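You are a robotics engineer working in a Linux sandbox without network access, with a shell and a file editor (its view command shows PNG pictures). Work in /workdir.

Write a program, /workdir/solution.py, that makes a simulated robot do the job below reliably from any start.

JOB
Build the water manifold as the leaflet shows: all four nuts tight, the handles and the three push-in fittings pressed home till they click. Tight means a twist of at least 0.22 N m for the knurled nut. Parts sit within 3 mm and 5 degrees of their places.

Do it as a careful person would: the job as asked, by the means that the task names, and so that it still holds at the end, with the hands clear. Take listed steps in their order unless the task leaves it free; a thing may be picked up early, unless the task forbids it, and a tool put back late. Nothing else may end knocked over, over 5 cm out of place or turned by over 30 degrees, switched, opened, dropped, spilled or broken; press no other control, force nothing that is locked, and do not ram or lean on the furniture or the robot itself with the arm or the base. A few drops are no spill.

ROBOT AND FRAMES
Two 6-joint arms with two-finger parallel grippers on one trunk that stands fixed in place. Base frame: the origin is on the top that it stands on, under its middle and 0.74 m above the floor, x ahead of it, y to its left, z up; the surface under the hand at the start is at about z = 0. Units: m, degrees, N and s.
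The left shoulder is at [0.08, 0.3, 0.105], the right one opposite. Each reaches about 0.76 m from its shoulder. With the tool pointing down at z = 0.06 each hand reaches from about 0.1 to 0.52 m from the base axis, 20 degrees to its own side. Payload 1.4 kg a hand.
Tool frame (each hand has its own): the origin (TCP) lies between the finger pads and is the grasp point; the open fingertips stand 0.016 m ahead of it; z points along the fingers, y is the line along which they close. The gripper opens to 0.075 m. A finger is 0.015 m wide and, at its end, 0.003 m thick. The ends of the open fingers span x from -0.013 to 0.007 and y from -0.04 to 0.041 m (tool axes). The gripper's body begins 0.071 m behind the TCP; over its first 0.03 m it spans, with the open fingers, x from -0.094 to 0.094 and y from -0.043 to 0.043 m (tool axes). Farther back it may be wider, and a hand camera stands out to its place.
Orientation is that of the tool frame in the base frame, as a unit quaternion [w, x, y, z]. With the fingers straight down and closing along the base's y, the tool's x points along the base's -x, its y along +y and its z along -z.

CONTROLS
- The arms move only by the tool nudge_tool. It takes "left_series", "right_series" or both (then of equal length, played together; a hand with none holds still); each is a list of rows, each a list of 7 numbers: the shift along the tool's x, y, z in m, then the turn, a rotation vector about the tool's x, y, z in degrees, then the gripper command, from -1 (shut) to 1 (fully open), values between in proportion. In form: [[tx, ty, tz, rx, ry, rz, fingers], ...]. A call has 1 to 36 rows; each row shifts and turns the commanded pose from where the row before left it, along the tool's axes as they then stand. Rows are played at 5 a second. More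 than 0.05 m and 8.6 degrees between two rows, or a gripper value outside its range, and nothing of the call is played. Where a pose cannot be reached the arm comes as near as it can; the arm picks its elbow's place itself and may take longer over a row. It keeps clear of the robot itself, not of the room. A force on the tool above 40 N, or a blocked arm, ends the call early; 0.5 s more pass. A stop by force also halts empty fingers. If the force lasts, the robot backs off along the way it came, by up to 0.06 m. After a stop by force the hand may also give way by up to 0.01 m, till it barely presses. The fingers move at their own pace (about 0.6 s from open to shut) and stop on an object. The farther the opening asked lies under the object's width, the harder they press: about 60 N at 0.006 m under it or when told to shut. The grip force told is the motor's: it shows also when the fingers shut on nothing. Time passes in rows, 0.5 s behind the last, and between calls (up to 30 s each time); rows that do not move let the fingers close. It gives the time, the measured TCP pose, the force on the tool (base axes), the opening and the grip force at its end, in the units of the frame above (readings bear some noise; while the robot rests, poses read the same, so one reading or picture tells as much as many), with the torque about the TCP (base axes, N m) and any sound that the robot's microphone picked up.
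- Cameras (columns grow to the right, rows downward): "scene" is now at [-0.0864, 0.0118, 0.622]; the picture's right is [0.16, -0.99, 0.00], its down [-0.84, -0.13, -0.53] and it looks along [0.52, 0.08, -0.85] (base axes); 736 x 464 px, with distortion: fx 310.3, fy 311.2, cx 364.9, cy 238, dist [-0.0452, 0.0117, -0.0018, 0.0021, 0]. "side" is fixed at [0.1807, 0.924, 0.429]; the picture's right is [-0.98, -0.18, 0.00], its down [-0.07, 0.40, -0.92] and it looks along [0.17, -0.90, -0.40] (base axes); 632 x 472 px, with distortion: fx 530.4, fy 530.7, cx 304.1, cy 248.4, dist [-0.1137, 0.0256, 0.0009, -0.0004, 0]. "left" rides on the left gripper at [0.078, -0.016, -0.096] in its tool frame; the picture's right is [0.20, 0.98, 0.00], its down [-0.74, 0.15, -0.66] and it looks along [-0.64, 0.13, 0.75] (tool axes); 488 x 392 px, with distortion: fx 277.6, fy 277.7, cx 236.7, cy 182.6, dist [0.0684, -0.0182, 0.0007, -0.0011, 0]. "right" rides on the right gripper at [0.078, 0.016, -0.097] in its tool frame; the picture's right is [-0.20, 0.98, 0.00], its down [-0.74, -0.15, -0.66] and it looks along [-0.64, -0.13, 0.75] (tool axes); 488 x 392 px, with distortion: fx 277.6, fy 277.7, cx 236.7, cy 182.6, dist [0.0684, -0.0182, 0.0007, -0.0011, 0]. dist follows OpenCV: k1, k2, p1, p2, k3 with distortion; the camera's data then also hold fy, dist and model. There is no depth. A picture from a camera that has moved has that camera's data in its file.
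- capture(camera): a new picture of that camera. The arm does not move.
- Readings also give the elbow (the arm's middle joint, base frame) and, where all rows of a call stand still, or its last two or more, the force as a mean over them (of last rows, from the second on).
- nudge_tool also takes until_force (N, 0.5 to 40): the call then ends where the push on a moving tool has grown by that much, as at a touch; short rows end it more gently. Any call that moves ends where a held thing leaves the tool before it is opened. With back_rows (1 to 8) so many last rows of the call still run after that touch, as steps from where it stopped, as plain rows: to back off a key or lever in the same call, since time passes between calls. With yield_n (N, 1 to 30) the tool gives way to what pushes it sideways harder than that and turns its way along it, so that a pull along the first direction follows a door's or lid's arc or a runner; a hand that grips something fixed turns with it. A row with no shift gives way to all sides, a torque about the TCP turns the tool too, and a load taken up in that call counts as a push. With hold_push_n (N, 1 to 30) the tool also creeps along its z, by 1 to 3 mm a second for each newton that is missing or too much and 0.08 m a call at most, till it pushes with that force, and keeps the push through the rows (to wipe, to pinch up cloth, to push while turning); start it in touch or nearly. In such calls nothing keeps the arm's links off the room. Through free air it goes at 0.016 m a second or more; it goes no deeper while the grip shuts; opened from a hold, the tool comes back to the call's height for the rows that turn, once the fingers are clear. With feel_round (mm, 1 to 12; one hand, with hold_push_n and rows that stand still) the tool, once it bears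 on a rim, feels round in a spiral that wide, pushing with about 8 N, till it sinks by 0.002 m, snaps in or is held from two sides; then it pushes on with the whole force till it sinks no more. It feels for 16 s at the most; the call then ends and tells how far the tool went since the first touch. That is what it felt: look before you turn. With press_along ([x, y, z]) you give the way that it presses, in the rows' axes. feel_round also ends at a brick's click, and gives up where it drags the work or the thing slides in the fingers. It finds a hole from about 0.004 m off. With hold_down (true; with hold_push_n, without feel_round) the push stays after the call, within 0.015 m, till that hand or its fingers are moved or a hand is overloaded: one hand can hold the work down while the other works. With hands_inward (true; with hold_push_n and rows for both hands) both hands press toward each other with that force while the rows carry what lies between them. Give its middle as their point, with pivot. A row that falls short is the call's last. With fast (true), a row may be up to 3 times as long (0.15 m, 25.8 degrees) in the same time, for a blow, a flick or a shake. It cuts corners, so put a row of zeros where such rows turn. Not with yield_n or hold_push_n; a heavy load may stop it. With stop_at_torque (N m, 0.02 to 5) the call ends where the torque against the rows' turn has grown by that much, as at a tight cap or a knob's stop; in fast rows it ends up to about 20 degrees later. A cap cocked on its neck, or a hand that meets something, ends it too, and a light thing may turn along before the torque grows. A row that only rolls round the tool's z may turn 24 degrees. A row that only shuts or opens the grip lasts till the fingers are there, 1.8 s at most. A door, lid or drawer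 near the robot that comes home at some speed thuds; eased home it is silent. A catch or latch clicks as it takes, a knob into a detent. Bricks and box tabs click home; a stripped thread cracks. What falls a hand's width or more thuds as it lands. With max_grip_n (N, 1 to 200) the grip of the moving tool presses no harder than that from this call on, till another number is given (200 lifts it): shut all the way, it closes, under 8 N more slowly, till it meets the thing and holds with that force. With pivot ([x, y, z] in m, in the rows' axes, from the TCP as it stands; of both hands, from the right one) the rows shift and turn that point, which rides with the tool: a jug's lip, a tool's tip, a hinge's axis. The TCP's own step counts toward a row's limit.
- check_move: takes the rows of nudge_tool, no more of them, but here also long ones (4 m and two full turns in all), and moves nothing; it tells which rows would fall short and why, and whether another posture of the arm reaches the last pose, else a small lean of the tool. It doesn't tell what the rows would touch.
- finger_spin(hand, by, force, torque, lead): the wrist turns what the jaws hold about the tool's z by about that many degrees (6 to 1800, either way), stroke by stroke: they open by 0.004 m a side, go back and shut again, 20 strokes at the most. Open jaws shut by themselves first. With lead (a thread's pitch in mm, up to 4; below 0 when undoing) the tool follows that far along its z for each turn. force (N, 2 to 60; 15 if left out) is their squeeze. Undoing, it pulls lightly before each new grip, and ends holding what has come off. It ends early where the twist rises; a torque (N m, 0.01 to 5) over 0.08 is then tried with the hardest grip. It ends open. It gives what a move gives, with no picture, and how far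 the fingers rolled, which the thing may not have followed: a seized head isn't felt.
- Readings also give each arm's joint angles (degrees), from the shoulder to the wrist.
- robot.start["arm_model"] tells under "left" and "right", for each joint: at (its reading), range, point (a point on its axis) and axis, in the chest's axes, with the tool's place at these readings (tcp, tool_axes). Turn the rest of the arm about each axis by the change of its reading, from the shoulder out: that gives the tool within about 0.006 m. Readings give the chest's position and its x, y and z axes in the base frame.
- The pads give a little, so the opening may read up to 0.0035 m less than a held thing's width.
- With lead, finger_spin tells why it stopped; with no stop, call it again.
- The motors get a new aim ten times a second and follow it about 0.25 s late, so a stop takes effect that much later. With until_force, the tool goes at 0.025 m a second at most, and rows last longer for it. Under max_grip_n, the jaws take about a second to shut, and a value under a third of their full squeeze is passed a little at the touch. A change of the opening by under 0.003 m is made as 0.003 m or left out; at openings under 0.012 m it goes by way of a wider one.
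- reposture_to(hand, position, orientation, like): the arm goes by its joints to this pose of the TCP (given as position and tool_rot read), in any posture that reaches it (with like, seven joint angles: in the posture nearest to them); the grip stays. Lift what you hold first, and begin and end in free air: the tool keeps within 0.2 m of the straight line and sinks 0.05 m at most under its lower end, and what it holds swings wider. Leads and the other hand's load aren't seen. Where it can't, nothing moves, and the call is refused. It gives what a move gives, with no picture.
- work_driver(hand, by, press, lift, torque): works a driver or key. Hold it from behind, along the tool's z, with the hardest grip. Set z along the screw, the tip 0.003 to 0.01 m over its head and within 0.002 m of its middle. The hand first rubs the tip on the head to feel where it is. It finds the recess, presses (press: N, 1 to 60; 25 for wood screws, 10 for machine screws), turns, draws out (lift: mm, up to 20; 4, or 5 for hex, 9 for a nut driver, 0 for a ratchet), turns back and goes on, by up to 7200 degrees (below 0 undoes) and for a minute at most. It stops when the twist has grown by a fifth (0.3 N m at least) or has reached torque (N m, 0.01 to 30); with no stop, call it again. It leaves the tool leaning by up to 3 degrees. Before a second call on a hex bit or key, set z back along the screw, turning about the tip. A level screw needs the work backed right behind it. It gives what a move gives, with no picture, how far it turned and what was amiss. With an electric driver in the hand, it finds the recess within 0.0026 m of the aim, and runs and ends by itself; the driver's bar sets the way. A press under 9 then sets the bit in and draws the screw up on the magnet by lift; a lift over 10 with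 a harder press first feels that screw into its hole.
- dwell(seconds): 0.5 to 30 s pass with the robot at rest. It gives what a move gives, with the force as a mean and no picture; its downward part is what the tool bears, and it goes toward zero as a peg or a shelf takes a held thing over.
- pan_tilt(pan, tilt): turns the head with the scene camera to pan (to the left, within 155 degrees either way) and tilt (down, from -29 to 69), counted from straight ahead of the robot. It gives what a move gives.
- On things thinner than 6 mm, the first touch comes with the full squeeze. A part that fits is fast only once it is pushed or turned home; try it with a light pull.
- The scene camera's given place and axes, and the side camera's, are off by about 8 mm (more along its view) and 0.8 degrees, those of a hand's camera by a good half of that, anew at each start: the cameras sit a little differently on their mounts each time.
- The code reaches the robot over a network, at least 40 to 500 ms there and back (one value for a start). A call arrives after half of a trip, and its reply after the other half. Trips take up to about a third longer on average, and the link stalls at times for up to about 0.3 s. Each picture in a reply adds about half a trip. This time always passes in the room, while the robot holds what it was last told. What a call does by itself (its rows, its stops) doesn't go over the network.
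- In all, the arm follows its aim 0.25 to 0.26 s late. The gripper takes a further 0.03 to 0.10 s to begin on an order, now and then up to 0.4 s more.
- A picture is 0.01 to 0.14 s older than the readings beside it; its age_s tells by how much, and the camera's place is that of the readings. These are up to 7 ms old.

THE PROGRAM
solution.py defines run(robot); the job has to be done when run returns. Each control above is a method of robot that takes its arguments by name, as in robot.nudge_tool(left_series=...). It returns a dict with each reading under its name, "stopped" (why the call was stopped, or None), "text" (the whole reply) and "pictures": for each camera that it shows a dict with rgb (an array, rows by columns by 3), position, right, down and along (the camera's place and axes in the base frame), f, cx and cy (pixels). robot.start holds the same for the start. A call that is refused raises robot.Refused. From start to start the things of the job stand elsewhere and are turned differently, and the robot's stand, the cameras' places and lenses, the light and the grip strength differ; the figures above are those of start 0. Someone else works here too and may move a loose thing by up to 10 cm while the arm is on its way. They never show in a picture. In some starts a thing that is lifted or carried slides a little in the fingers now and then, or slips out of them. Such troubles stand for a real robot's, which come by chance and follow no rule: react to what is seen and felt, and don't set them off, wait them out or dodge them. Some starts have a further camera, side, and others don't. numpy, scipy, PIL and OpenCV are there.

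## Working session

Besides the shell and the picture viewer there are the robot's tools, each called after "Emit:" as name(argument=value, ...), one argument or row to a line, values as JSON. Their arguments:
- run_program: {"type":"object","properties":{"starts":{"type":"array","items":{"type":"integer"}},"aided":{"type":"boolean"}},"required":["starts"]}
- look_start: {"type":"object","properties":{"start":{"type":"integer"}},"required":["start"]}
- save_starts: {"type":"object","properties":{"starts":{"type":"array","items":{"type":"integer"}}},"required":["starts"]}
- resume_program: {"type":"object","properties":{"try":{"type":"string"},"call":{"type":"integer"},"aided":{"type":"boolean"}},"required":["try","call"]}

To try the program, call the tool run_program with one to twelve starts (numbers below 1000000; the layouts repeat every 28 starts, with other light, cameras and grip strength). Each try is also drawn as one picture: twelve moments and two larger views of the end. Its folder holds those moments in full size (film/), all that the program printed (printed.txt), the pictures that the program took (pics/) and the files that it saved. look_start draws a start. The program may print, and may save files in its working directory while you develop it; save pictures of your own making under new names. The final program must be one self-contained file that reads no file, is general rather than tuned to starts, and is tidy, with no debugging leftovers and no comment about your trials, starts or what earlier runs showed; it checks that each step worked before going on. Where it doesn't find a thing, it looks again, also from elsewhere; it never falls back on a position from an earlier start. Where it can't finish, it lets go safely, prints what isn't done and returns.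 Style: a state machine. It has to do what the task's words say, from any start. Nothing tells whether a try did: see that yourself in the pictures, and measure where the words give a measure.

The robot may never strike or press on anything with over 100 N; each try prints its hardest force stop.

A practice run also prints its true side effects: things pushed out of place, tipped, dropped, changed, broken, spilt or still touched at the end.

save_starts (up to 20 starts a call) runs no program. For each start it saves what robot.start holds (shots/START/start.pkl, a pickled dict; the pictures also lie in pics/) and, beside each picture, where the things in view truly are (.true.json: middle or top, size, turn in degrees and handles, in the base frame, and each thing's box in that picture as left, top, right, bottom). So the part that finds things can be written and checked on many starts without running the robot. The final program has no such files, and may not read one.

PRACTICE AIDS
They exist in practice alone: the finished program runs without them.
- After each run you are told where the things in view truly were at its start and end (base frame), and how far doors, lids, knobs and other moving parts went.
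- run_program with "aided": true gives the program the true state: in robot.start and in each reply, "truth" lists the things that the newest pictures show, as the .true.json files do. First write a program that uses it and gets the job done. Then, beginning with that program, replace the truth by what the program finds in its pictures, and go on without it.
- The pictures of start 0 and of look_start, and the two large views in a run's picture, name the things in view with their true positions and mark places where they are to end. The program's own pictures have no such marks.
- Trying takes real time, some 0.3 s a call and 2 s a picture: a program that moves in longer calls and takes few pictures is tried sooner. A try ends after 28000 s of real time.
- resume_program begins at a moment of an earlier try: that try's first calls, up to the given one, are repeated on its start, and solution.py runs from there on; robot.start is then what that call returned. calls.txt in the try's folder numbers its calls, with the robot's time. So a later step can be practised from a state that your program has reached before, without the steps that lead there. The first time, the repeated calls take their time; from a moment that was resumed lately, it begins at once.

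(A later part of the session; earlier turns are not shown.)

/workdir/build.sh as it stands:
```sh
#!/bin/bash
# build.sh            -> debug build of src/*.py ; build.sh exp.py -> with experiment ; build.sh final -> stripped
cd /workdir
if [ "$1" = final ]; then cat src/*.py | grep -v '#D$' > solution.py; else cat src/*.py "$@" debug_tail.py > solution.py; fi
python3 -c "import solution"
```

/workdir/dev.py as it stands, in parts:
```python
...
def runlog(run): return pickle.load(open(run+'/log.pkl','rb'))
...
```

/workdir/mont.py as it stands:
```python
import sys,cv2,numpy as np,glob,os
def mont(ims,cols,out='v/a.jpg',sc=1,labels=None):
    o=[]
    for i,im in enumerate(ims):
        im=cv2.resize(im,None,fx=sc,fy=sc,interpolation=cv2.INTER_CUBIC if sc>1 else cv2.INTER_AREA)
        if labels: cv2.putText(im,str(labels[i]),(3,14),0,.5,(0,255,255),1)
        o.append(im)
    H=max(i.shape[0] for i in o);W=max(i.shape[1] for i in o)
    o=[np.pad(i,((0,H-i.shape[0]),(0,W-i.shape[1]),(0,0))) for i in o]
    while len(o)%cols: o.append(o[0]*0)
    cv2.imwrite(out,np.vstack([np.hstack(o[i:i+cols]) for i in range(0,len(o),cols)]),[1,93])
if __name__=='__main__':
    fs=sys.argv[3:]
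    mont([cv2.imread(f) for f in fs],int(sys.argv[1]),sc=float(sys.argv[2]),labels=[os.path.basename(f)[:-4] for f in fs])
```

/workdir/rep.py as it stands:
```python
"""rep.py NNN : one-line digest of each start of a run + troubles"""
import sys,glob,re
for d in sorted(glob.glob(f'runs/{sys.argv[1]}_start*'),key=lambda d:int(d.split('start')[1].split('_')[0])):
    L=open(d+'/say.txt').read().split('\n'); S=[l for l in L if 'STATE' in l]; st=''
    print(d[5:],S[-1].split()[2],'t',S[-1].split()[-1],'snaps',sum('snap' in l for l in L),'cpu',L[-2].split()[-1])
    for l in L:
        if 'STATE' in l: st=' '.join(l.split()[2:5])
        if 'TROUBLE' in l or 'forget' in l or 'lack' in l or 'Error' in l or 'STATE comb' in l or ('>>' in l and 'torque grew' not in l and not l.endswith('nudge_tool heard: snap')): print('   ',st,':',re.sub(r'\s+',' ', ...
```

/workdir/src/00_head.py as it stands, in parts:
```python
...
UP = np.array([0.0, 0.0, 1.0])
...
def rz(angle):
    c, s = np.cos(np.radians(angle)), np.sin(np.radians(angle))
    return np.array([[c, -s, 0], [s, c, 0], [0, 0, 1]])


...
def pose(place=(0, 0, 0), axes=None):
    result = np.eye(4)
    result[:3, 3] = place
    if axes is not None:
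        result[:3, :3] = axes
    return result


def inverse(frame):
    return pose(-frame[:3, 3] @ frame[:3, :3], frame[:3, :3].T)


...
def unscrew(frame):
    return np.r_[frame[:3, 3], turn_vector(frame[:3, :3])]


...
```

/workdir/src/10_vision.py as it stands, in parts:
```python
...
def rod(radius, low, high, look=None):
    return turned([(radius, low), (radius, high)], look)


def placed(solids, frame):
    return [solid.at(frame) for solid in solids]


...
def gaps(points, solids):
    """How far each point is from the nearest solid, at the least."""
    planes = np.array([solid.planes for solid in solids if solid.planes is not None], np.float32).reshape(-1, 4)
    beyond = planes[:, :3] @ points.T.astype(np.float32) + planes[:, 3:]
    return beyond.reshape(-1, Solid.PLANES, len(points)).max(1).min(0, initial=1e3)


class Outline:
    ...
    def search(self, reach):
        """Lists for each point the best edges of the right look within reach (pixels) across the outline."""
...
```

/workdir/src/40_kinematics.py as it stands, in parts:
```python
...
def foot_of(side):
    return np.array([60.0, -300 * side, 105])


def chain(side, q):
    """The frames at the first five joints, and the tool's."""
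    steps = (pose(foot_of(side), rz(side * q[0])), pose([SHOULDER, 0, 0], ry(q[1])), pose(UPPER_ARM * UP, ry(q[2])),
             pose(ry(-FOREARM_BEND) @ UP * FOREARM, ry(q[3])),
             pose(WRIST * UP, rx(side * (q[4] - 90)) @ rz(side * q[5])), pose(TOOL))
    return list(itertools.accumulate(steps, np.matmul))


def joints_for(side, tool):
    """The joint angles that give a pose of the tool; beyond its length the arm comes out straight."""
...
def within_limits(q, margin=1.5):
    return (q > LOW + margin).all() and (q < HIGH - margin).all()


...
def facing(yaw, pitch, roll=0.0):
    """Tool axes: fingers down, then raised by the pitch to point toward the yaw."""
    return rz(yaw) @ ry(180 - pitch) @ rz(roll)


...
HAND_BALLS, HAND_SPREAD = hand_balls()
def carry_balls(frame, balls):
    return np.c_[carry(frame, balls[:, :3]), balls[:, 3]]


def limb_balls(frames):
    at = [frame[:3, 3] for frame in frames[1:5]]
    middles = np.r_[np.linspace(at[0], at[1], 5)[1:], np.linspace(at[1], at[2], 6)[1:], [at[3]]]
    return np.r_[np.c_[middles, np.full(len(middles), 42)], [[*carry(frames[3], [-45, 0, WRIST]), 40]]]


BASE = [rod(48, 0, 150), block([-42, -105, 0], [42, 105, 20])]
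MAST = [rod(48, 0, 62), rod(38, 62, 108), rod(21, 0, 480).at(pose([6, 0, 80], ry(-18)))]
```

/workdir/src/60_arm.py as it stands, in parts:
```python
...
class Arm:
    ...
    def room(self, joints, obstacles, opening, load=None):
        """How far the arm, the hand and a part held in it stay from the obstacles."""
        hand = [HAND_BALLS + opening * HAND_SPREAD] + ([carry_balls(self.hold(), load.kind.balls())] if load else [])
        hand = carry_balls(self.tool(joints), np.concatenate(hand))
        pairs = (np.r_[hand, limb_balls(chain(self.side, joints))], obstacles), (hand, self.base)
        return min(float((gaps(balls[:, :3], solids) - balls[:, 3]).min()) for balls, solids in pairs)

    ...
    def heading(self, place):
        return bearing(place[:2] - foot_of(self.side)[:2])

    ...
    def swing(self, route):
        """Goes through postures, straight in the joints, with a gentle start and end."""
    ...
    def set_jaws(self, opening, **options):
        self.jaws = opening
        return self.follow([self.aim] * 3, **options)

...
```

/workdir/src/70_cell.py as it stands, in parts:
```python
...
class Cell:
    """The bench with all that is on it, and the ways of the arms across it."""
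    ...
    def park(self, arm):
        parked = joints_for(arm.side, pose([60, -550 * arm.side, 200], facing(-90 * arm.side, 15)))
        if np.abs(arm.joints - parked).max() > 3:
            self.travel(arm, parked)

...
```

View /workdir/runs/011_start0/film.png

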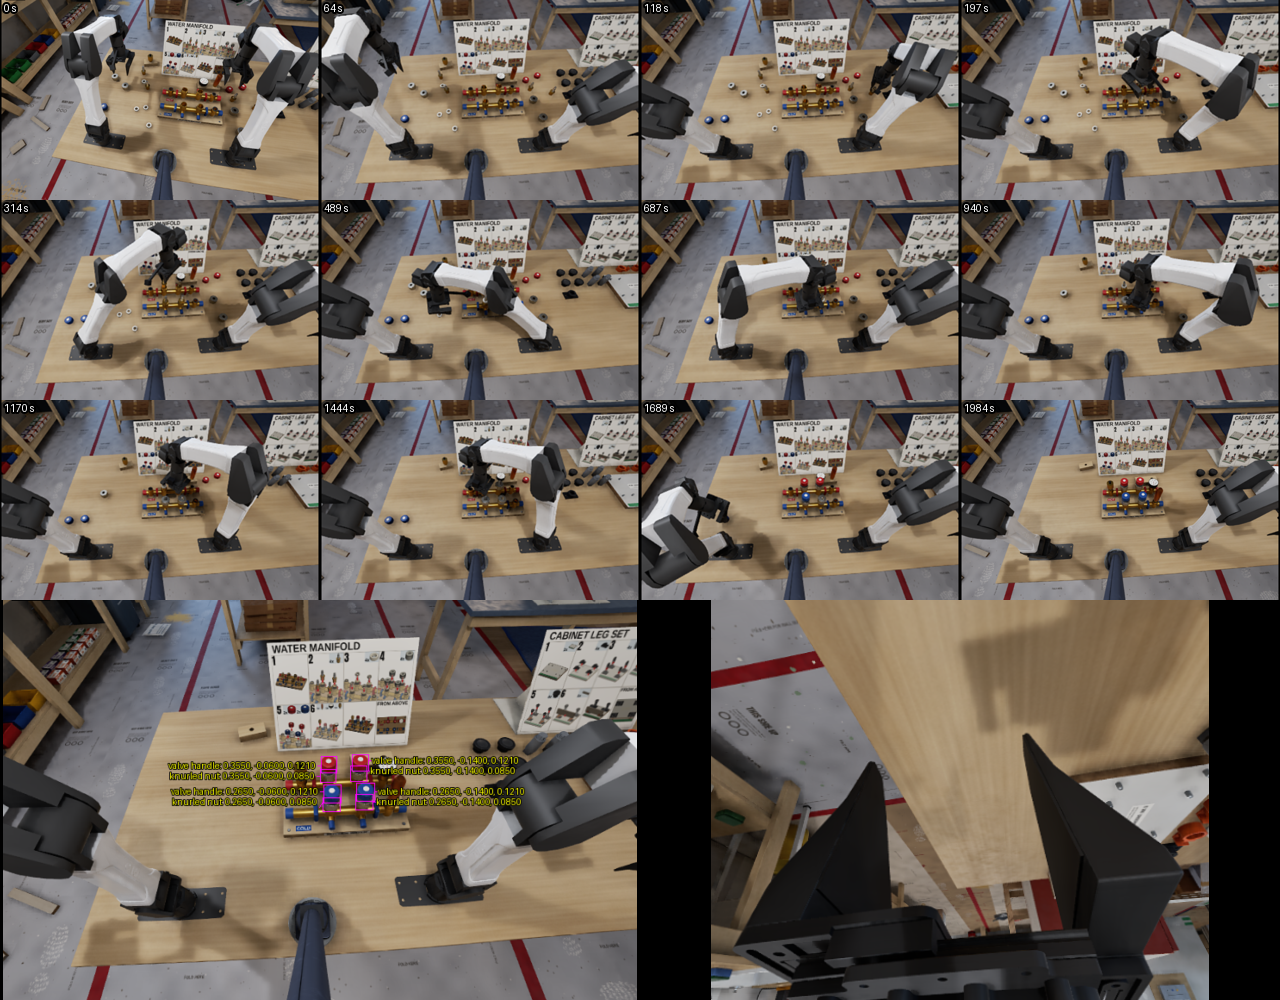

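```bash
cd /workdir
python3 rep.py 011 | grep -v "meet the\|fell short" | cut -c1-170 | head -90
```

```text
011_start0 finish t 1973.60 snaps 7 cpu 58.06
    approach left ring : [130] forget ring [438.3 189.6 0. ]
    inspect left vent : [674] TROUBLE the board is not where it was
011_start2 give_up t 1487.20 snaps 0 cpu 47.82
    approach right nut : [362] forget nut [ 568.7 -413.5 0. ]
011_start3 finish t 2186.50 snaps 7 cpu 54.05
    inspect left vent : [682] TROUBLE the board is not where it was
011_start5 finish t 2282.80 snaps 7 cpu 55.85
    comb right red : [587] STATE comb right red handle (hot pipe, right) t 1825.90
011_start7 give_up t 1939.00 snaps 2 cpu 92.60
    choose right red : [579] TROUBLE no arm can bring a blue handle to its place
011_start8 finish t 2155.20 snaps 7 cpu 59.69
    approach left cartridge : [49] forget cartridge [418.3 127.4 0. ]
    approach left cartridge : [75] forget cartridge [477.5 29.1 0. ]
    grasp left cartridge : [113] >> nudge_tool stopped in row 10 (left hand): the held thing left the tool; the commanded pose is now the measured one
    grasp left cartridge : [113] TROUBLE stopped in row 10 (left hand): the held thing left the tool; the commanded pose is now the measured one
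    recover left cartridge : [113] forget cartridge [458.8 43.7 89. ]
011_start12 give_up t 819.40 snaps 0 cpu 41.97
    approach right cartridge : [26] forget cartridge [268.5 21.3 0. ]
    grasp right cartridge : [34] >> nudge_tool stopped in row 10 (right hand): the held thing left the tool; the commanded pose is now the measured one
    grasp right cartridge : [34] TROUBLE stopped in row 10 (right hand): the held thing left the tool; the commanded pose is now the measured one
    recover right cartridge : [34] forget cartridge [252.2 16.3 91.5]
    approach right cartridge : [43] forget cartridge [251.9 15. 0. ]
011_start13 give_up t 821.50 snaps 0 cpu 51.59
    approach right cartridge : [25] forget cartridge [ 320.1 -316.6 0. ]
    grasp right cartridge : [32] TROUBLE the fingers, 26 mm apart, do not hold the cartridge
    recover right cartridge : [32] forget cartridge [ 328. -315.7 48.5]
    grasp right cartridge : [73] TROUBLE the fingers, 26 mm apart, do not hold the cartridge
    recover right cartridge : [73] forget cartridge [ 325. -315.9 48.7]
    grasp right cartridge : [87] TROUBLE the fingers, 26 mm apart, do not hold the cartridge
    recover right cartridge : [87] forget cartridge [ 325.2 -316.2 49.5]
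    grasp right cartridge : [101] TROUBLE the fingers, 26 mm apart, do not hold the cartridge
    recover right cartridge : [101] forget cartridge [ 325.8 -315.7 49.6]
    grasp right cartridge : [115] TROUBLE the fingers, 26 mm apart, do not hold the cartridge
    recover right cartridge : [115] forget cartridge [ 326.3 -316.1 49.2]
    grasp right cartridge : [129] TROUBLE the fingers, 26 mm apart, do not hold the cartridge
    recover right cartridge : [129] forget cartridge [ 325.7 -316.3 49.5]
    grasp right cartridge : [143] TROUBLE the fingers, 26 mm apart, do not hold the cartridge
    recover right cartridge : [143] forget cartridge [ 325.4 -315.8 49.5]
    grasp right cartridge : [157] TROUBLE the fingers, 26 mm apart, do not hold the cartridge
    recover right cartridge : [157] forget cartridge [ 326.1 -314.9 49.9]
    grasp right cartridge : [225] TROUBLE the fingers, 26 mm apart, do not hold the cartridge
    recover right cartridge : [225] forget cartridge [ 302.5 -396.8 48.8]
    grasp right cartridge : [238] TROUBLE the fingers, 26 mm apart, do not hold the cartridge
    recover right cartridge : [238] forget cartridge [ 301.2 -396.3 49.4]
    grasp right cartridge : [251] TROUBLE the fingers, 26 mm apart, do not hold the cartridge
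    recover right cartridge : [251] forget cartridge [ 303.6 -396.8 49.2]
    grasp right cartridge : [265] TROUBLE the fingers, 26 mm apart, do not hold the cartridge
    recover right cartridge : [265] forget cartridge [ 303.7 -396.8 48.3]
    grasp right cartridge : [279] TROUBLE the fingers, 26 mm apart, do not hold the cartridge
    give_up right cartridge : [279] forget cartridge [ 303.3 -396.5 48.7]
011_start17 finish t 1978.20 snaps 7 cpu 55.33
    approach right nut : [214] forget nut [ 342.5 -362.7 0. ]
011_start19 give_up t 1813.30 snaps 0 cpu 68.46
    carry left cartridge : [58] >> nudge_tool stopped in row 5 (left hand): the held thing left the tool; the commanded pose is now the measured one
    carry left cartridge : [58] TROUBLE stopped in row 5 (left hand): the held thing left the tool; the commanded pose is now the measured one
    recover left cartridge : [58] forget cartridge [386. 76. 131.2]
    comb left cartridge : [117] STATE comb left cartridge (hot pipe, right) t 368.20
    comb left cartridge : [215] TROUBLE no cartridge is in sight
    comb right cartridge : [228] STATE comb right cartridge (hot pipe, right) t 840.60
    comb right cartridge : [328] TROUBLE no cartridge is in sight
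    comb right cartridge : [341] STATE comb right cartridge (hot pipe, right) t 1331.70
    comb right cartridge : [441] TROUBLE no cartridge is in sight
011_start23 finish t 1955.30 snaps 7 cpu 59.97
    approach right cartridge : [26] forget cartridge [403.5 34.1 0. ]
    approach right cartridge : [58] forget cartridge [ 404.2 -435.7 0. ]
    approach right cartridge : [60] forget cartridge [ 334.7 -419.2 0. ]
    approach right nut : [227] forget nut [ 253.9 -437.2 0. ]
    insert right red : [579] TROUBLE the part does not go down
    inspect left vent : [684] TROUBLE the board is not where it was
011_start26 give_up t 771.00 snaps 0 cpu 38.07
    approach right cartridge : [70] forget cartridge [ 531.1 -342.3 0. ]
```

```bash
cd /workdir && sed -n 1,100p runs/011_start13/say.txt | cut -c1-200; cat vw.py
```

```text
[0] STATE survey left cartridge (hot pipe, left) t 0.00
[6]   locate [249.6 -90.1  -0.9] 0.75
[6]   see board ok 0.76 n486 vis0.76 m1 [-0.5 -3.2 -5.9 -0.1 -0.7  0.1]
[6]   locate [475.1 101.1  -0.2] 0.97
[6]   locate [475.2 101.2  -0.2] 0.97
[6]   see arrester ok 0.95 n48 vis1.00 m0 [ 0.2 -0.   1.1  0.  -0.   0. ]
[6]   found arrester [ 410.8 -181.6    6.8]
[6]   see gauge ok 0.67 n42 vis1.00 m0 [ 0.  -0.1  1.6 -0.   0.  -0. ]
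[6]   found gauge [ 401.4 -110.     3.2]
[6]   see vent ok 0.84 n52 vis1.00 m0 [-0.1 -0.   0.7 -0.   0.  -0. ]
[6]   found vent [423.5 213.9   2.4]
[6]   see cartridge ok 0.82 n51 vis0.80 m0 [ 0.1  0.3  0.5  0.  -0.   0. ]
[6]   found cartridge [ 312.4 -317.     0. ]
[6]   see cartridge ok 0.86 n56 vis0.81 m0 [-0.   0.2  0.   0.   0.   0. ]
[6]   found cartridge [ 286.8 -396.9    0. ]
[6]   see cartridge ok 0.79 n48 vis0.79 m0 [-0.1  0.2  0.2  0.  -0.   0. ]
[6]   found cartridge [317.8 126.1   0. ]
[6]   see cartridge ok 0.79 n46 vis0.81 m0 [-0.   0.6  0.2  0.   0.  -0. ]
[6]   found cartridge [424.6  26.5   0. ]
[6]   see red handle ok 0.98 n39 vis0.93 m0 [ 0.2 -0.   0.3 -0.  -0.   0. ]
[6]   found red handle [ 276.6 -463.7    0. ]
[6]   see red handle ok 0.99 n26 vis0.73 m0 [ 0.2  0.   0.3 -0.  -0.   0. ]
[6]   found red handle [ 525.7 -204.6    0. ]
[6]   see blue handle ok 0.86 n37 vis0.91 m0 [-0.  -0.  -0.1  0.  -0.   0. ]
[6]   found blue handle [182.2 349.8   0. ]
[6]   see blue handle ok 0.85 n39 vis0.96 m0 [-0.1 -0.1 -0.1 -0.  -0.   0. ]
[6]   found blue handle [204.  452.6   0. ]
[6]   see ring ok 0.96 n46 vis1.00 m0 [-0.  -0.   0.1  0.   0.  -0. ]
[6]   found ring [346.6 190.5   0. ]
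[6]   see ring ok 0.95 n52 vis1.00 m0 [-0.   0.   0.1 -0.   0.  -0. ]
[6]   found ring [158.9 141.9   0. ]
[6]   see ring ok 0.95 n54 vis1.00 m0 [-0.   0.2  0.5  0.   0.  -0. ]
[6]   found ring [95.8 98.6  0. ]
[6]   see ring ok 0.93 n46 vis1.00 m0 [-0.1 -0.   0.2  0.   0.  -0. ]
[6]   found ring [259.1 127.9   0. ]
[6]   see nut ok 0.89 n67 vis1.00 m1 [ 1.6 -0.2 -3.2  0.  -0.1  0. ]
[6]   found nut [237.9 279.3   0. ]
[6]   see nut ok 0.88 n59 vis1.00 m0 [ 1.5  0.5 -1.2  0.  -0.   0. ]
[6]   found nut [419.5 351.2   0. ]
[6]   see nut ok 0.87 n66 vis1.00 m0 [-1.  -0.4 -0.7 -0.   0.  -0. ]
[6]   found nut [ 190.  -398.3    0. ]
[6]   see nut ok 0.89 n64 vis1.00 m0 [-1.1 -0.3 -0.8 -0.   0.  -0. ]
[6]   found nut [ 220.7 -312.8    0. ]
[6] STATE calibrate left cartridge (hot pipe, left) t 24.20
[9]   see fingers ok 0.87 n255 vis0.92 m10 [ 2.2  7.  -6.1 -0.4 -0.  -0.1]
[9]   see board ok 0.82 n733 vis0.58 m4 [-10.8  15.1  12.1  -1.7  -0.1  -1.8]
[11]   see fingers ok 0.86 n268 vis0.97 m0 [-0.   0.1  0.  -0.   0.1  0. ]
[11]   see board ok 0.80 n791 vis0.62 m2 [ 0.1 -0.1  0.6  0.1  0.   0.2]
[13]   see fingers ok 0.85 n264 vis0.97 m1 [ 0.   0.1 -0.3 -0.  -0.1  0. ]
[13]   see board ok 0.80 n840 vis0.64 m5 [ 1.3  0.4  0.2 -0.1  0.2 -0.2]
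[13] left [ 0.  -0.3  0.7  1.6  0.9 -1.1] [0.  0.  0.1 0.4 0.8 0. ] [-0.2  0.8 -0.4 -0.   0.1 -0. ] [ 0.2 -2.3  8.8  0.   0.4  0.1] [253.1 -97.3  -0.5]
[19]   see fingers ok 0.50 n158 vis0.99 m2 [ 0.7  0.2  3.5 -0.2  0.1 -0.2]
[19]   see board ok 0.71 n733 vis0.69 m15 [-9.  -6.2  8.   2.5  1.7 -2.1]
[21]   see fingers ok 0.42 n135 vis1.00 m5 [ 0.7 -0.4 -0.1 -0.2 -0.  -0.1]
[21]   see board ok 0.73 n802 vis0.66 m16 [-1.8  2.4  1.2  0.3  0.1  0.2]
[23]   see fingers ok 0.62 n197 vis1.00 m41 [ 1.7  0.3  1.3 -0.2 -0.4 -0.2]
[23]   see board ok 0.72 n494 vis0.43 m24 [ 3.3  1.4  0.6  0.6 -0.2 -0.2]
[23] right [ 0.9 -0.8 -0.2 -0.6 -0.2  3.2] [0.  0.  0.  0.4 1.1 0. ] [-2.  -0.3 -0.1 -0.  -1.1  0. ] [ 3.  -1.5 -3.8 -0.3  0.3  0.1] [259.7 -95.3   0.1]
[23] STATE choose right cartridge (hot pipe, left) t 108.30
[23]   table [[1.9 1.9 1.9 1.9]
 [2.  2.  2.  2. ]
 [2.  2.3 2.  2.2]
 [1.9 2.2 1.9 2.1]]
[23] errand 1.92 right 10 [ 320.1 -316.6    0. ] cartridge (cold pipe, right) None
[23] STATE approach right cartridge (cold pipe, right) t 108.30
[25]   see cartridge NO 0.27 n51 vis0.78 m1 [ 2.5 -1.  -1.2 -0.2  0.3  0.4]
[25]   forget cartridge [ 320.1 -316.6    0. ]
[25]   see cartridge ok 0.75 n136 vis0.78 m0 [ 0.2 -0.   0.3 -0.1  0.2  0.2]
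[25]   found cartridge [ 329.7 -315.5    0. ]
[25] STATE choose right cartridge (cold pipe, right) t 117.00
[25]   table [[2.  2.  2.  2. ]
 [2.  2.3 2.  2.2]
 [1.9 2.2 1.9 2.1]
 [1.9 1.9 1.9 1.9]]
[25] errand 1.93 right 10 [ 329.7 -315.5    0. ] cartridge (cold pipe, right) None
[25] STATE approach right cartridge (cold pipe, right) t 117.00
[27]   see cartridge ok 0.77 n146 vis0.78 m2 [ 0.5  0.2  0.1 -0.1  0.2  0.3]
[27] STATE grasp right cartridge (cold pipe, right) t 121.90
[30]   see cartridge ok 0.72 n164 vis0.79 m2 [ 0.8  0.4  0.6 -0.1  0.1  0.2]
[31]   grasp err [-0.3  0.  -0.1 -0.1  0.  -0. ]
[32]   gripped low [ 330.5 -316.     0. ] tilt [-0.  0.] lag [-0.  -0.2  0.  -0.  -0.  -0. ] F [-0.1, 0.3, 0.6] T [0.0, -0.01, -0.02] open 26.50 59.70
[32] TROUBLE the fingers, 26 mm apart, do not hold the cartridge
[32] STATE recover right cartridge (cold pipe, right) t 132.40
[32]   forget cartridge [ 328.  -315.7   48.5]
[34] STATE survey right cartridge (cold pipe, right) t 136.60
[38]   see board ok 0.76 n487 vis0.76 m1 [-0.2  1.6 -1.8 -0.1 -0.   0.1]
[38]   locate [480.  102.6   0.6] 0.97
[38]   locate [480.  102.6   0.7] 0.97
[38]   see arrester ok 0.95 n48 vis1.00 m0 [ 0.1 -0.2  0.9  0.  -0.   0. ]
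[38]   see gauge ok 0.67 n42 vis1.00 m0 [ 0.1 -0.1  1.2 -0.   0.  -0. ]
[38]   see vent ok 0.84 n53 vis1.00 m0 [-0.1 -0.2  0.5 -0.   0.  -0. ]
[38]   see cartridge ok 0.85 n56 vis0.81 m0 [ 0.1 -0.1  0.3  0.   0.  -0. ]
[38]   see cartridge ok 0.80 n48 vis0.79 m0 [ 0.   0.   0.2  0.  -0.   0. ]
[38]   see cartridge ok 0.78 n46 vis0.81 m0 [-0.  -0.   0.5  0.   0.  -0. ]
[38]   see red handle ok 0.98 n39 vis0.93 m0 [ 0.  -0.2  0.3 -0.  -0.  -0. ]
[38]   see red handle ok 0.98 n28 vis0.78 m0 [-0.  -0.3  0.4 -0.  -0.   0. ]
[38]   see blue handle ok 0.89 n39 vis0.94 m0 [ 0.1 -0.   0.1  0.  -0.  -0. ]
[38]   see blue handle ok 0.89 n40 vis0.96 m0 [ 0.1  0.   0.2 -0.  -0.   0. ]
[38]   see ring ok 0.96 n46 vis1.00 m0 [-0.  -0.   0.1 -0.   0.  -0. ]
[38]   see ring ok 0.96 n52 vis1.00 m0 [ 0.1 -0.   0.2 -0.   0.  -0. ]
"""vw.py RUN cols scale call...   pictures of a run with the fitted outlines"""
from dev import *
run=sys.argv[1] if '/' in sys.argv[1] else 'runs/'+sys.argv[1]; L=runlog(run); ims=[]; sc=float(sys.argv[3]); lab=[]
for a in sys.argv[4:]:
    c=int(a.rstrip('r'))
    while L['log'][c-1][0]!='capture': c+=1
    p=runpic(run,L,c); im=cv2.resize(np.clip(p.rgb[...,::-1],0,255).astype(np.uint8),None,fx=sc,fy=sc,interpolation=cv2.INTER_CUBIC if sc>1 else cv2.INTER_AREA)
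    for d in L['dump']:
        if d['call']==c and not a.endswith('r'):
            for q,v in zip(d['px'],d['sup']): cv2.circle(im,tuple(np.rint(((q+.5)*sc-.5)*8).astype(int).tolist()),5,((0,255,0) if d['ok'] else (0,200,255)) if v>.4 else (255,0,255),-1,cv2.LINE_AA,3)
    ims.append(im); lab.append(c)
mont(ims,int(sys.argv[2]),labels=lab)
```

```bash
cd /workdir && python3 vw.py 011_start13 3 1.1 19 21 23 25 30 9 && python3 - <<'EOF'
import pickle,numpy as np
L=pickle.load(open('/workdir/runs/011_start13/log.pkl','rb'))
for c in (6,30):
  for t in L['log'][c-1][2]['truth']:
    if 'cartr' in t['name'] or 'mani' in t['name'] or 'board' in t['name']: print(c,{k:v for k,v in t.items() if k!='box'})
EOF
grep -h "see fingers" runs/011_start*/say.txt | awk '{printf "%s %s %s | ", $5,$6,$8; if(NR%6==0) print ""}'
```

```text
6 {'name': 'valve cartridge', 'centre': [0.431, 0.022, 0.033], 'size': [0.028, 0.028, 0.066], 'yaw': -90.0, 'tilt': 0, 'foot_top_z': [0.0, 0.066]}
6 {'name': 'valve cartridge', 'centre': [0.323, -0.321, 0.033], 'size': [0.028, 0.028, 0.066], 'yaw': -103.0, 'tilt': 0, 'foot_top_z': [0.0, 0.066]}
6 {'name': 'valve cartridge', 'centre': [0.323, 0.121, 0.033], 'size': [0.028, 0.028, 0.066], 'yaw': -112.0, 'tilt': 0, 'foot_top_z': [0.0, 0.066]}
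6 {'name': 'valve cartridge', 'centre': [0.298, -0.401, 0.033], 'size': [0.028, 0.028, 0.066], 'yaw': -91.0, 'tilt': 0, 'foot_top_z': [0.0, 0.066]}
30 {'name': 'valve cartridge', 'centre': [0.431, 0.022, 0.033], 'size': [0.028, 0.028, 0.066], 'yaw': -90.0, 'tilt': 0, 'foot_top_z': [0.0, 0.066]}
30 {'name': 'valve cartridge', 'centre': [0.323, -0.321, 0.033], 'size': [0.028, 0.028, 0.066], 'yaw': -103.0, 'tilt': 0, 'foot_top_z': [0.0, 0.066]}
30 {'name': 'valve cartridge', 'centre': [0.323, 0.121, 0.033], 'size': [0.028, 0.028, 0.066], 'yaw': -112.0, 'tilt': 0, 'foot_top_z': [0.0, 0.066]}
30 {'name': 'valve cartridge', 'centre': [0.298, -0.401, 0.033], 'size': [0.028, 0.028, 0.066], 'yaw': -91.0, 'tilt': 0, 'foot_top_z': [0.0, 0.066]}
0.85 n271 m11 | 0.86 n273 m1 | 0.87 n274 m1 | 0.92 n292 m7 | 0.82 n261 m1 | 0.91 n289 m3 | 
0.90 n289 m5 | 0.88 n282 m1 | 0.87 n277 m3 | 0.86 n274 m3 | 0.86 n275 m1 | 0.83 n265 m1 | 
0.87 n255 m10 | 0.86 n268 m0 | 0.85 n264 m1 | 0.50 n158 m2 | 0.42 n135 m5 | 0.62 n197 m41 | 
0.90 n260 m12 | 0.89 n273 m1 | 0.83 n260 m3 | 0.88 n273 m4 | 0.85 n271 m1 | 0.90 n287 m3 | 
0.86 n265 m2 | 0.83 n265 m1 | 0.86 n274 m2 | 0.83 n264 m5 | 0.89 n284 m1 | 0.82 n262 m2 | 
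0.90 n279 m6 | 0.79 n251 m1 | 0.86 n276 m2 | 0.87 n265 m3 | 0.88 n281 m1 | 0.85 n271 m2 | 
0.86 n258 m4 | 0.84 n270 m1 | 0.83 n265 m3 | 0.89 n285 m4 | 0.88 n281 m1 | 0.88 n282 m2 | 
0.88 n279 m5 | 0.83 n265 m0 | 0.83 n265 m2 | 0.86 n260 m5 | 0.82 n263 m1 | 0.80 n256 m3 | 
0.91 n283 m7 | 0.86 n274 m2 | 0.89 n284 m2 | 0.91 n290 m7 | 0.84 n267 m1 | 0.89 n286 m2 | 
0.87 n270 m2 | 0.85 n271 m1 | 0.87 n277 m2 | 0.91 n292 m5 | 0.85 n272 m0 | 0.91 n290 m2 | 
0.84 n254 m3 | 0.79 n253 m2 | 0.83 n265 m3 | 0.82 n241 m5 | 0.89 n285 m0 | 0.85 n272 m1 | 
0.91 n275 m7 | 0.83 n265 m1 | 0.87 n278 m2 | 0.81 n258 m2 | 0.83 n265 m1 | 0.90 n287 m3 | 
```

View /workdir/v/a.jpg

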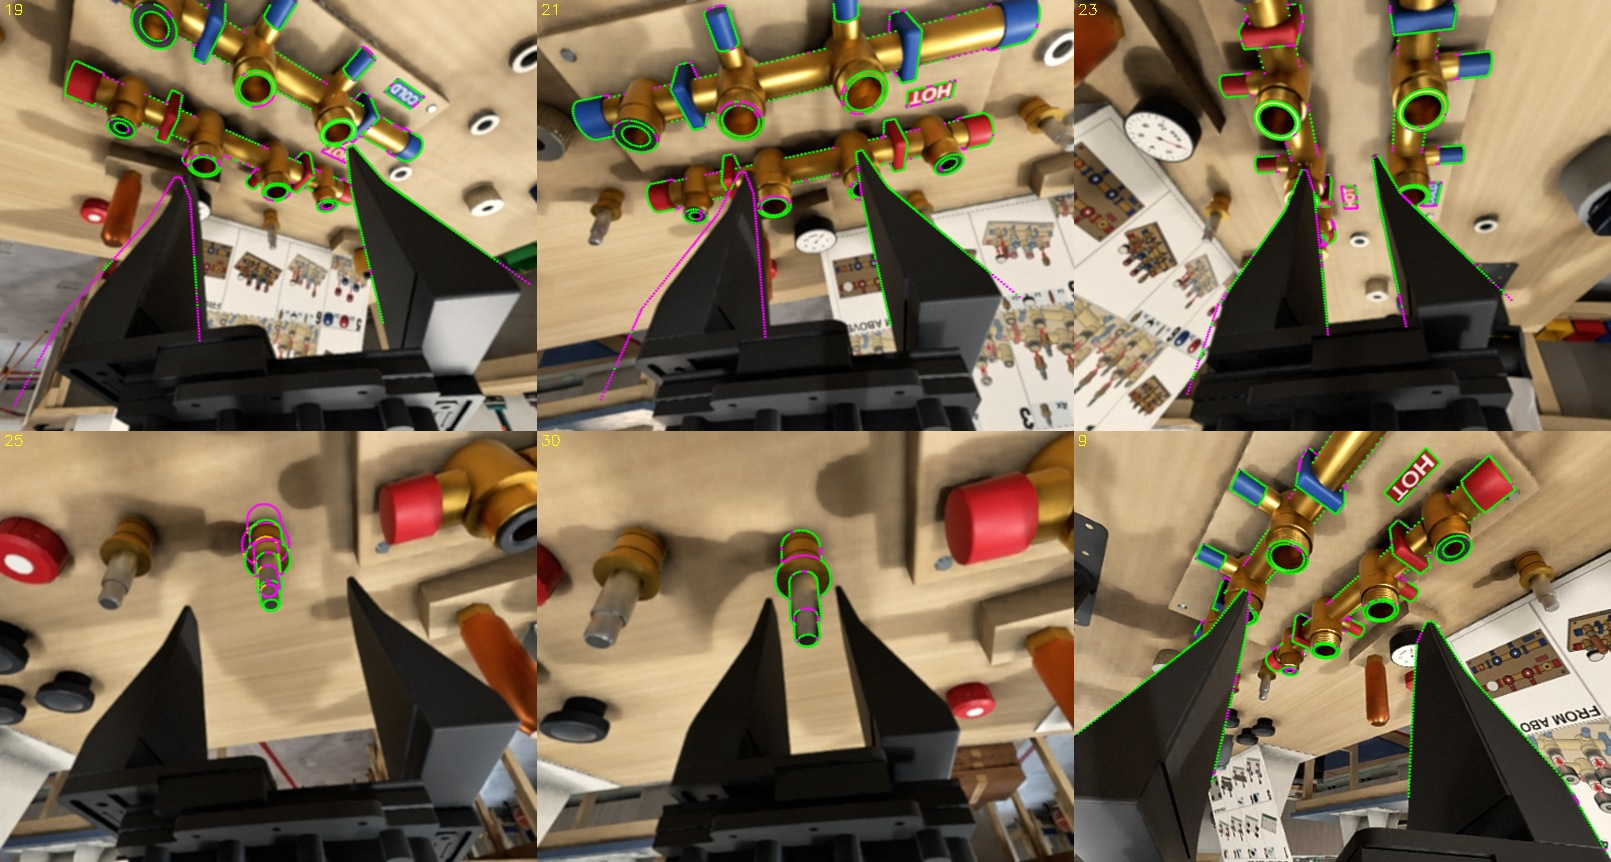

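```bash
cd /workdir
cat > e4.py <<'EOF'

def run(robot):
    cell = Cell(robot); rng = np.random.default_rng(int(1e6 * abs(robot.start['pictures']['scene']['position'][0])))
    for arm in cell.arms: cell.park(arm)
    for arm in cell.arms:
        side = arm.side
        arm.swing([joints_for(side, pose([240, -330 * side, 190], facing(-10 * side, 20)))])
        bodies = [np.zeros(3), foot_of(side) * [1, 1, 0], foot_of(-side) * [1, 1, 0]]
        other = placed(BASE + [rod(60, 0, 420)], pose(bodies[2]))
        for opening in (75, 30):
            arm.set_jaws(opening); n = 0
            while n < 70:
                b = rng.choice(3, p=[.3, .5, .2]); phi = rng.uniform(-125, 125); z = rng.choice([rng.uniform(12, 70), rng.uniform(50, 200)])
                u = rz(phi)[:, 0]; p0 = bodies[b] + 130 * u
                axes = facing(arm.heading(p0) + rng.uniform(-110, 110), rng.uniform(0, 35))
                poses = [pose(bodies[b] + r * u + z * UP, axes) for r in np.arange(330, 20, -4.0)]
                qs = [joints_for(side, p) for p in poses]
                first = next((i for i, q in enumerate(qs) if arm.room(q, MAST + other, opening) < 62), None)
                if first is None: continue
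                last = first
                while last < min(len(qs), first + 28) and within_limits(qs[last], 2): last += 1
                if last - first < 10 or arm.room(qs[last - 1], MAST + other, opening) > 10: continue
                way = [chain(side, q)[-1] for q in np.linspace(joints_for(side, arm.aim), qs[first], 9)[1:-1]] + poses[first:last]
                steps = [unscrew(inverse(a) @ c) for a, c in itertools.pairwise([arm.aim] + way)]
                rows = [np.r_[s[:3] / 1000, s[3:], 2 * opening / 75 - 1].tolist() for s in steps]
                try: text = robot.r.check_move(**{arm.name + '_series': rows})
                except robot.Refused as e: text = dict(text='refused ' + str(e))
                DUMP.append(dict(side=side, opening=opening, body=int(b), way=way, reply={k: v for k, v in text.items() if k != 'pictures'})); n += 1
        cell.park(arm)
EOF
./build.sh e4.py
```

```text
(no output)
```

Emit:
run_program(
  starts=[0,1],
)

```text
start 0: the program ran to its end; ended at 88 s after 296 calls; force stops 0; side effects: none; picture: runs/012_start0/film.png
truly, at the start (base frame, m): valve cartridge middle [0.395, 0.151, 0.033], turned -92.0 degrees; packing ring middle [0.162, 0.099, 0.005], turned -66.0 degrees; valve cartridge middle [0.379, -0.336, 0.033], turned -101.0 degrees; packing ring middle [0.245, 0.184, 0.005], turned -79.0 degrees; valve cartridge middle [0.507, 0.199, 0.033], turned -63.0 degrees; packing ring middle [0.261, 0.136, 0.005], turned -74.0 degrees; valve cartridge middle [0.341, -0.452, 0.033], turned -93.0 degrees; packing ring middle [0.442, 0.185, 0.005], turned -74.0 degrees; knurled nut middle [0.38, 0.284, 0.014], turned -103.0 degrees; valve handle middle [0.228, 0.364, 0.011], turned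 -86.0 degrees; knurled nut middle [0.301, -0.332, 0.014], turned -79.0 degrees; valve handle middle [0.224, 0.448, 0.011], turned -126.0 degrees; knurled nut middle [0.443, 0.369, 0.014], turned -94.0 degrees; valve handle middle [0.45, -0.328, 0.011], turned -100.0 degrees; knurled nut middle [0.189, -0.351, 0.014], turned -54.0 degrees; valve handle middle [0.482, -0.41, 0.011], turned -77.0 degrees
truly, at the end (base frame, m): valve cartridge middle [0.395, 0.151, 0.033], turned -92.0 degrees; packing ring middle [0.162, 0.099, 0.005], turned -66.0 degrees; valve cartridge middle [0.379, -0.336, 0.033], turned -101.0 degrees; packing ring middle [0.245, 0.184, 0.005], turned -79.0 degrees; valve cartridge middle [0.507, 0.199, 0.033], turned -63.0 degrees; packing ring middle [0.261, 0.136, 0.005], turned -74.0 degrees; valve cartridge middle [0.341, -0.452, 0.033], turned -93.0 degrees; packing ring middle [0.442, 0.185, 0.005], turned -74.0 degrees; knurled nut middle [0.38, 0.284, 0.014], turned -103.0 degrees; valve handle middle [0.228, 0.364, 0.011], turned -86.0 degrees; knurled nut middle [0.301, -0.332, 0.014], turned -79.0 degrees; valve handle middle [0.224, 0.448, 0.011], turned -126.0 degrees; knurled nut middle [0.443, 0.369, 0.014], turned -94.0 degrees; valve handle middle [0.45, -0.328, 0.011], turned -100.0 degrees; knurled nut middle [0.189, -0.351, 0.014], turned -54.0 degrees; valve handle middle [0.482, -0.41, 0.011], turned -77.0 degrees

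start 1: the program ran to its end; ended at 147 s after 296 calls; force stops 0; side effects: none; picture: runs/012_start1/film.png
truly, at the start (base frame, m): valve cartridge middle [0.436, 0.119, 0.033], turned -119.0 degrees; packing ring middle [0.174, 0.043, 0.005], turned -57.0 degrees; valve cartridge middle [0.39, -0.34, 0.033], turned -80.0 degrees; packing ring middle [0.186, 0.175, 0.005], turned -108.0 degrees; valve cartridge middle [0.483, 0.171, 0.033], turned -81.0 degrees; packing ring middle [0.279, 0.142, 0.005], turned -89.0 degrees; valve cartridge middle [0.339, -0.45, 0.033], turned -53.0 degrees; packing ring middle [0.357, 0.103, 0.005], turned -107.0 degrees; knurled nut middle [0.345, 0.277, 0.014], turned -54.0 degrees; valve handle middle [0.257, 0.38, 0.011], turned -93.0 degrees; knurled nut middle [0.214, -0.308, 0.014], turned -81.0 degrees; valve handle middle [0.356, 0.381, 0.011], turned -109.0 degrees; knurled nut middle [0.275, 0.287, 0.014], turned -86.0 degrees; valve handle middle [0.538, -0.291, 0.011], turned -81.0 degrees; knurled nut middle [0.312, -0.366, 0.014], turned -93.0 degrees; valve handle middle [0.43, -0.466, 0.011], turned -91.0 degrees
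truly, at the end (base frame, m): valve cartridge middle [0.436, 0.119, 0.033], turned -119.0 degrees; packing ring middle [0.174, 0.043, 0.005], turned -57.0 degrees; valve cartridge middle [0.39, -0.34, 0.033], turned -80.0 degrees; packing ring middle [0.186, 0.175, 0.005], turned -108.0 degrees; valve cartridge middle [0.483, 0.171, 0.033], turned -81.0 degrees; packing ring middle [0.279, 0.142, 0.005], turned -89.0 degrees; valve cartridge middle [0.339, -0.45, 0.033], turned -53.0 degrees; packing ring middle [0.357, 0.103, 0.005], turned -107.0 degrees; knurled nut middle [0.345, 0.277, 0.014], turned -54.0 degrees; valve handle middle [0.257, 0.38, 0.011], turned -93.0 degrees; knurled nut middle [0.214, -0.308, 0.014], turned -81.0 degrees; valve handle middle [0.356, 0.381, 0.011], turned -109.0 degrees; knurled nut middle [0.275, 0.287, 0.014], turned -86.0 degrees; valve handle middle [0.538, -0.291, 0.011], turned -81.0 degrees; knurled nut middle [0.312, -0.366, 0.014], turned -93.0 degrees; valve handle middle [0.43, -0.466, 0.011], turned -91.0 degrees
```

```bash
cd /workdir && cat > t.py <<'EOF'
from dev import *
D=runlog('runs/012_start0')['dump']
print(D[0]['reply'].keys())
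for d in D[:5]: print(len(d['way']),d['body'],d['reply']['text'][:900],'\n')
EOF
python3 t.py
```

```text
dict_keys(['stopped', 'text', 'left hand would fall short'])
35 1 left hand would fall short: row 28, 29, 30, 31, 32, 33, 34, 35 (row 28: the arm would meet the robot's body; short by 0.004 m and 0.0 degrees; no clear posture reaches the last pose from here; it does with the tool turned by [-12.0, -9.0, 0.0] degrees about the base axes) 

31 0 every row is in reach 

35 1 left hand would fall short: row 6, 7, 8, 9, 10, 11, 12, 13, 14, 15, 16, 17, 18, 19, 20, 21, 22, 23, 24, 25, 26, 27, 28, 29, 30, 31, 32, 33, 34, 35 (row 6: the arm would meet the robot's body; short by 0.031 m and 1.0 degrees; no clear posture reaches the last pose from here; it does with the tool turned by [-14.0, 2.0, -4.0] degrees about the base axes) 

35 1 left hand would fall short: row 23, 24, 25, 26, 27, 28, 29, 30, 31, 32, 33, 34, 35 (row 23: the arm would meet the robot's body; short by 0.005 m and 0.0 degrees; no clear posture reaches the last pose from here) 

35 2 left hand would fall short: row 25, 26, 27, 28, 29, 30, 31, 32, 33, 34, 35 (row 25: the arm would meet the robot's body; short by 0.003 m and 0.0 degrees; no clear posture reaches the last pose from here; it does with the tool turned by [-11.0, 9.0, -3.0] degrees about the base axes) 
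```

```bash
cd /workdir
cat > body.py <<'EOF'
from dev import *
import re
S=[]
for run in ('runs/012_start0','runs/012_start1'):
  for d in runlog(run)['dump']:
    t=d['reply']['text']; n=len(d['way'])
    m=re.search(r'short: row ([\d, ]+) \(row (\d+): ([^;]*); short by ([\d.]+)',t)
    bad=[int(x) for x in m.group(1).split(',')] if m else []
    if not m and 'every row' not in t: print(t); continue
    first=min([b for b in bad if b>=8],default=None)
    if first==8: continue
    if first and first==int(m.group(2)) and 'meet' not in m.group(3): continue
    ok=d['way'][7:(first-1 if first else n)]
    S.append(dict(side=d['side'],opening=d['opening'],body=d['body'],ok=ok[:-1] if first else ok,hit=ok[-1] if first else None,why=m.group(3) if m else ''))
if __name__=='__main__':
  print(len(S),sum(s['hit'] is not None for s in S),set(s['why'] for s in S))
  for b in range(3):
    rows=[]
    for s in S:
      if s['body']==b and s['hit'] is not None:
        side=s['side'];T=s['hit'];q=joints_for(side,T);hb=HAND_BALLS+s['opening']*HAND_SPREAD;hand=carry_balls(T,hb)
        if b!=1: hand=np.r_[hand,limb_balls(chain(side,q))[4:]];hb=np.r_[hb,np.zeros((7,4))+np.arange(4,11)[:,None]]
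        sol=MAST+placed(BASE,pose(foot_of(side)*[1,1,0]))+placed(BASE+[rod(60,0,420)],pose(foot_of(-side)*[1,1,0]))
        g=gaps(hand[:,:3],sol)-hand[:,3];i=g.argmin()
        rows.append((g.min(),side,s['opening'],hb[i].round(),hand[i,:3].round(),q.round()))
    g=np.array([r[0] for r in rows]);print(b,len(g),np.percentile(g,[0,10,25,50,75,90,100]))
    for r in sorted(rows,key=lambda r:-r[0])[:14]: print('   %.0f'%r[0],*r[1:])
EOF
python3 body.py
```

```text
458 373 {'', "the arm would meet the robot's body", 'the arm would meet the other arm'}
0 80 [-24.389  -9.254  -6.999  -3.782  -0.882   5.188  21.507]
   22 -1 30 [  86.  -16. -106.   18.] [142. 274. 107.] [ 26. -35. 145.  37.  78. -18.]
   15 1 75 [10. 10. 10. 10.] [-76. -74. 291.] [121. -13. 118.  70.  98.  54.]
   12 -1 30 [10. 10. 10. 10.] [-93.  70. 329.] [124.  -8. 104.  84.  90.   0.]
   12 -1 30 [  86.  -16. -106.   18.] [133. 319. 117.] [ 38. -41. 147.  58.  72. -47.]
   10 1 30 [  86.   16. -106.   18.] [ 135. -305.  128.] [ 23. -30. 141.  50.  80. -27.]
   10 -1 30 [10. 10. 10. 10.] [-63.  66. 365.] [118. -12. 100.  82.  77. -52.]
   9 -1 30 [10. 10. 10. 10.] [-66.  66. 372.] [118. -11.  98.  84.  79. -50.]
   9 -1 30 [  86.  -16. -106.   18.] [119. 344. 126.] [ 27. -30. 148.  58.  86. -39.]
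   5 1 30 [-82.  27. -62.  12.] [-30. -38. 194.] [124. -14. 122.  64. 115.  72.]
   4 -1 30 [-82. -27. -62.  12.] [-45.  28. 160.] [122. -15. 132.  46. 113.  52.]
   4 1 75 [-78.  28. -88.  18.] [ 16. -14. 177.] [ 88.   7. 107.  64.  80. -79.]
   3 1 75 [-64.  50. -50.  12.] [ 27. -38. 123.] [ 85.  11. 107.  63.  69. -96.]
   2 -1 75 [ -5. -50. -62.  12.] [ 55. -25.  74.] [ 82.  15. 114.  40.  92.   8.]
   1 1 75 [-82.  50. -62.  12.] [ 21.   3. 142.] [ 87.  18.  96.  66.  80. -89.]
1 284 [-33.337  -6.35    3.059  10.834  16.515  20.955  32.643]
   33 1 75 [  5. -40.  14.   2.] [  57. -413.   54.] [-90. -27. 137.  66.  99.  63.]
   31 1 75 [ 5. 40. 14.  2.] [  46. -411.   52.] [-95. -26. 137.  66.  83. -63.]
   31 -1 75 [ 5. 40. 14.  2.] [ 34. 406.  52.] [-105.  -26.  137.   66.   95.   56.]
   29 1 30 [ 5. 17. 14.  2.] [  39. -411.   51.] [-83. -30. 140.  70.  89. -69.]
   29 1 75 [  5. -40.  14.   2.] [  34. -406.   50.] [-102.  -25.  137.   65.   93.   45.]
   27 1 75 [ -5. -50. -62.  12.] [ 140. -332.   96.] [-12. -33. 147.  59. 104.  61.]
   27 1 75 [ -5.  50. -62.  12.] [ 140. -272.   98.] [  2. -37. 148.  59.  66. -67.]
   26 -1 75 [ -5.  50. -62.  12.] [140. 324.  96.] [  8. -37. 150.  60. 124.  77.]
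   26 -1 75 [ -5. -50. -62.  12.] [122. 244.  93.] [ 22. -38. 150.  57.  69. -60.]
   25 -1 75 [ -5. -50. -62.  12.] [129. 348. 119.] [-42. -32. 142.  65.  84. -52.]
   24 1 75 [ -5.  50. -62.  12.] [ 121. -355.  117.] [-48. -33. 143.  65.  79. -62.]
   24 -1 75 [ -5. -50. -62.  12.] [130. 346. 105.] [-32. -29. 144.  63.  85. -61.]
   24 1 30 [ 5. 17. 14.  2.] [  87. -410.   45.] [ -99.  -29.  141.   75.   61. -106.]
   23 -1 75 [-13.  50. -50.  12.] [133. 342.  90.] [-41. -31. 146.  66.  98.  92.]
2 9 [-20.125 -15.573 -12.632  -6.153  -5.188  -2.961   0.534]
   1 1 75 [ 5. 40. 14.  2.] [ 30.  16. 110.] [ 92.   1. 102.  74. 101.  78.]
   -4 -1 75 [  86.  -16. -106.   18.] [ 17.  17. 147.] [ 81.  15. 101.  54.  99.  41.]
   -5 1 30 [  86.   16. -106.   18.] [ -3.  -4. 215.] [ 90.   7.  88.  60. 114.  41.]
   -5 1 75 [  86.   16. -106.   18.] [ 47. -16.  94.] [ 78.   2. 120.  42. 121.  61.]
   -6 1 30 [ 4. 18.  6.  3.] [ 29. -17. 101.] [ 91.   2. 106.  66.  95.  39.]
   -7 -1 30 [  86.  -16. -106.   18.] [27. 39. 92.] [ 78.   9. 119.  39. 103.  45.]
   -13 1 30 [  86.   16. -106.   18.] [ 21. -38. 108.] [ 79.  16. 111.  47.  95.  39.]
   -14 -1 75 [10. 10. 10. 10.] [ 115. -237.  225.] [ 84.  49.  55.  54. 117.  49.]
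   -20 1 30 [-82.  27. -62.  12.] [103. 273. 217.] [ 81.  49.  37.  65.  84. -10.]
```

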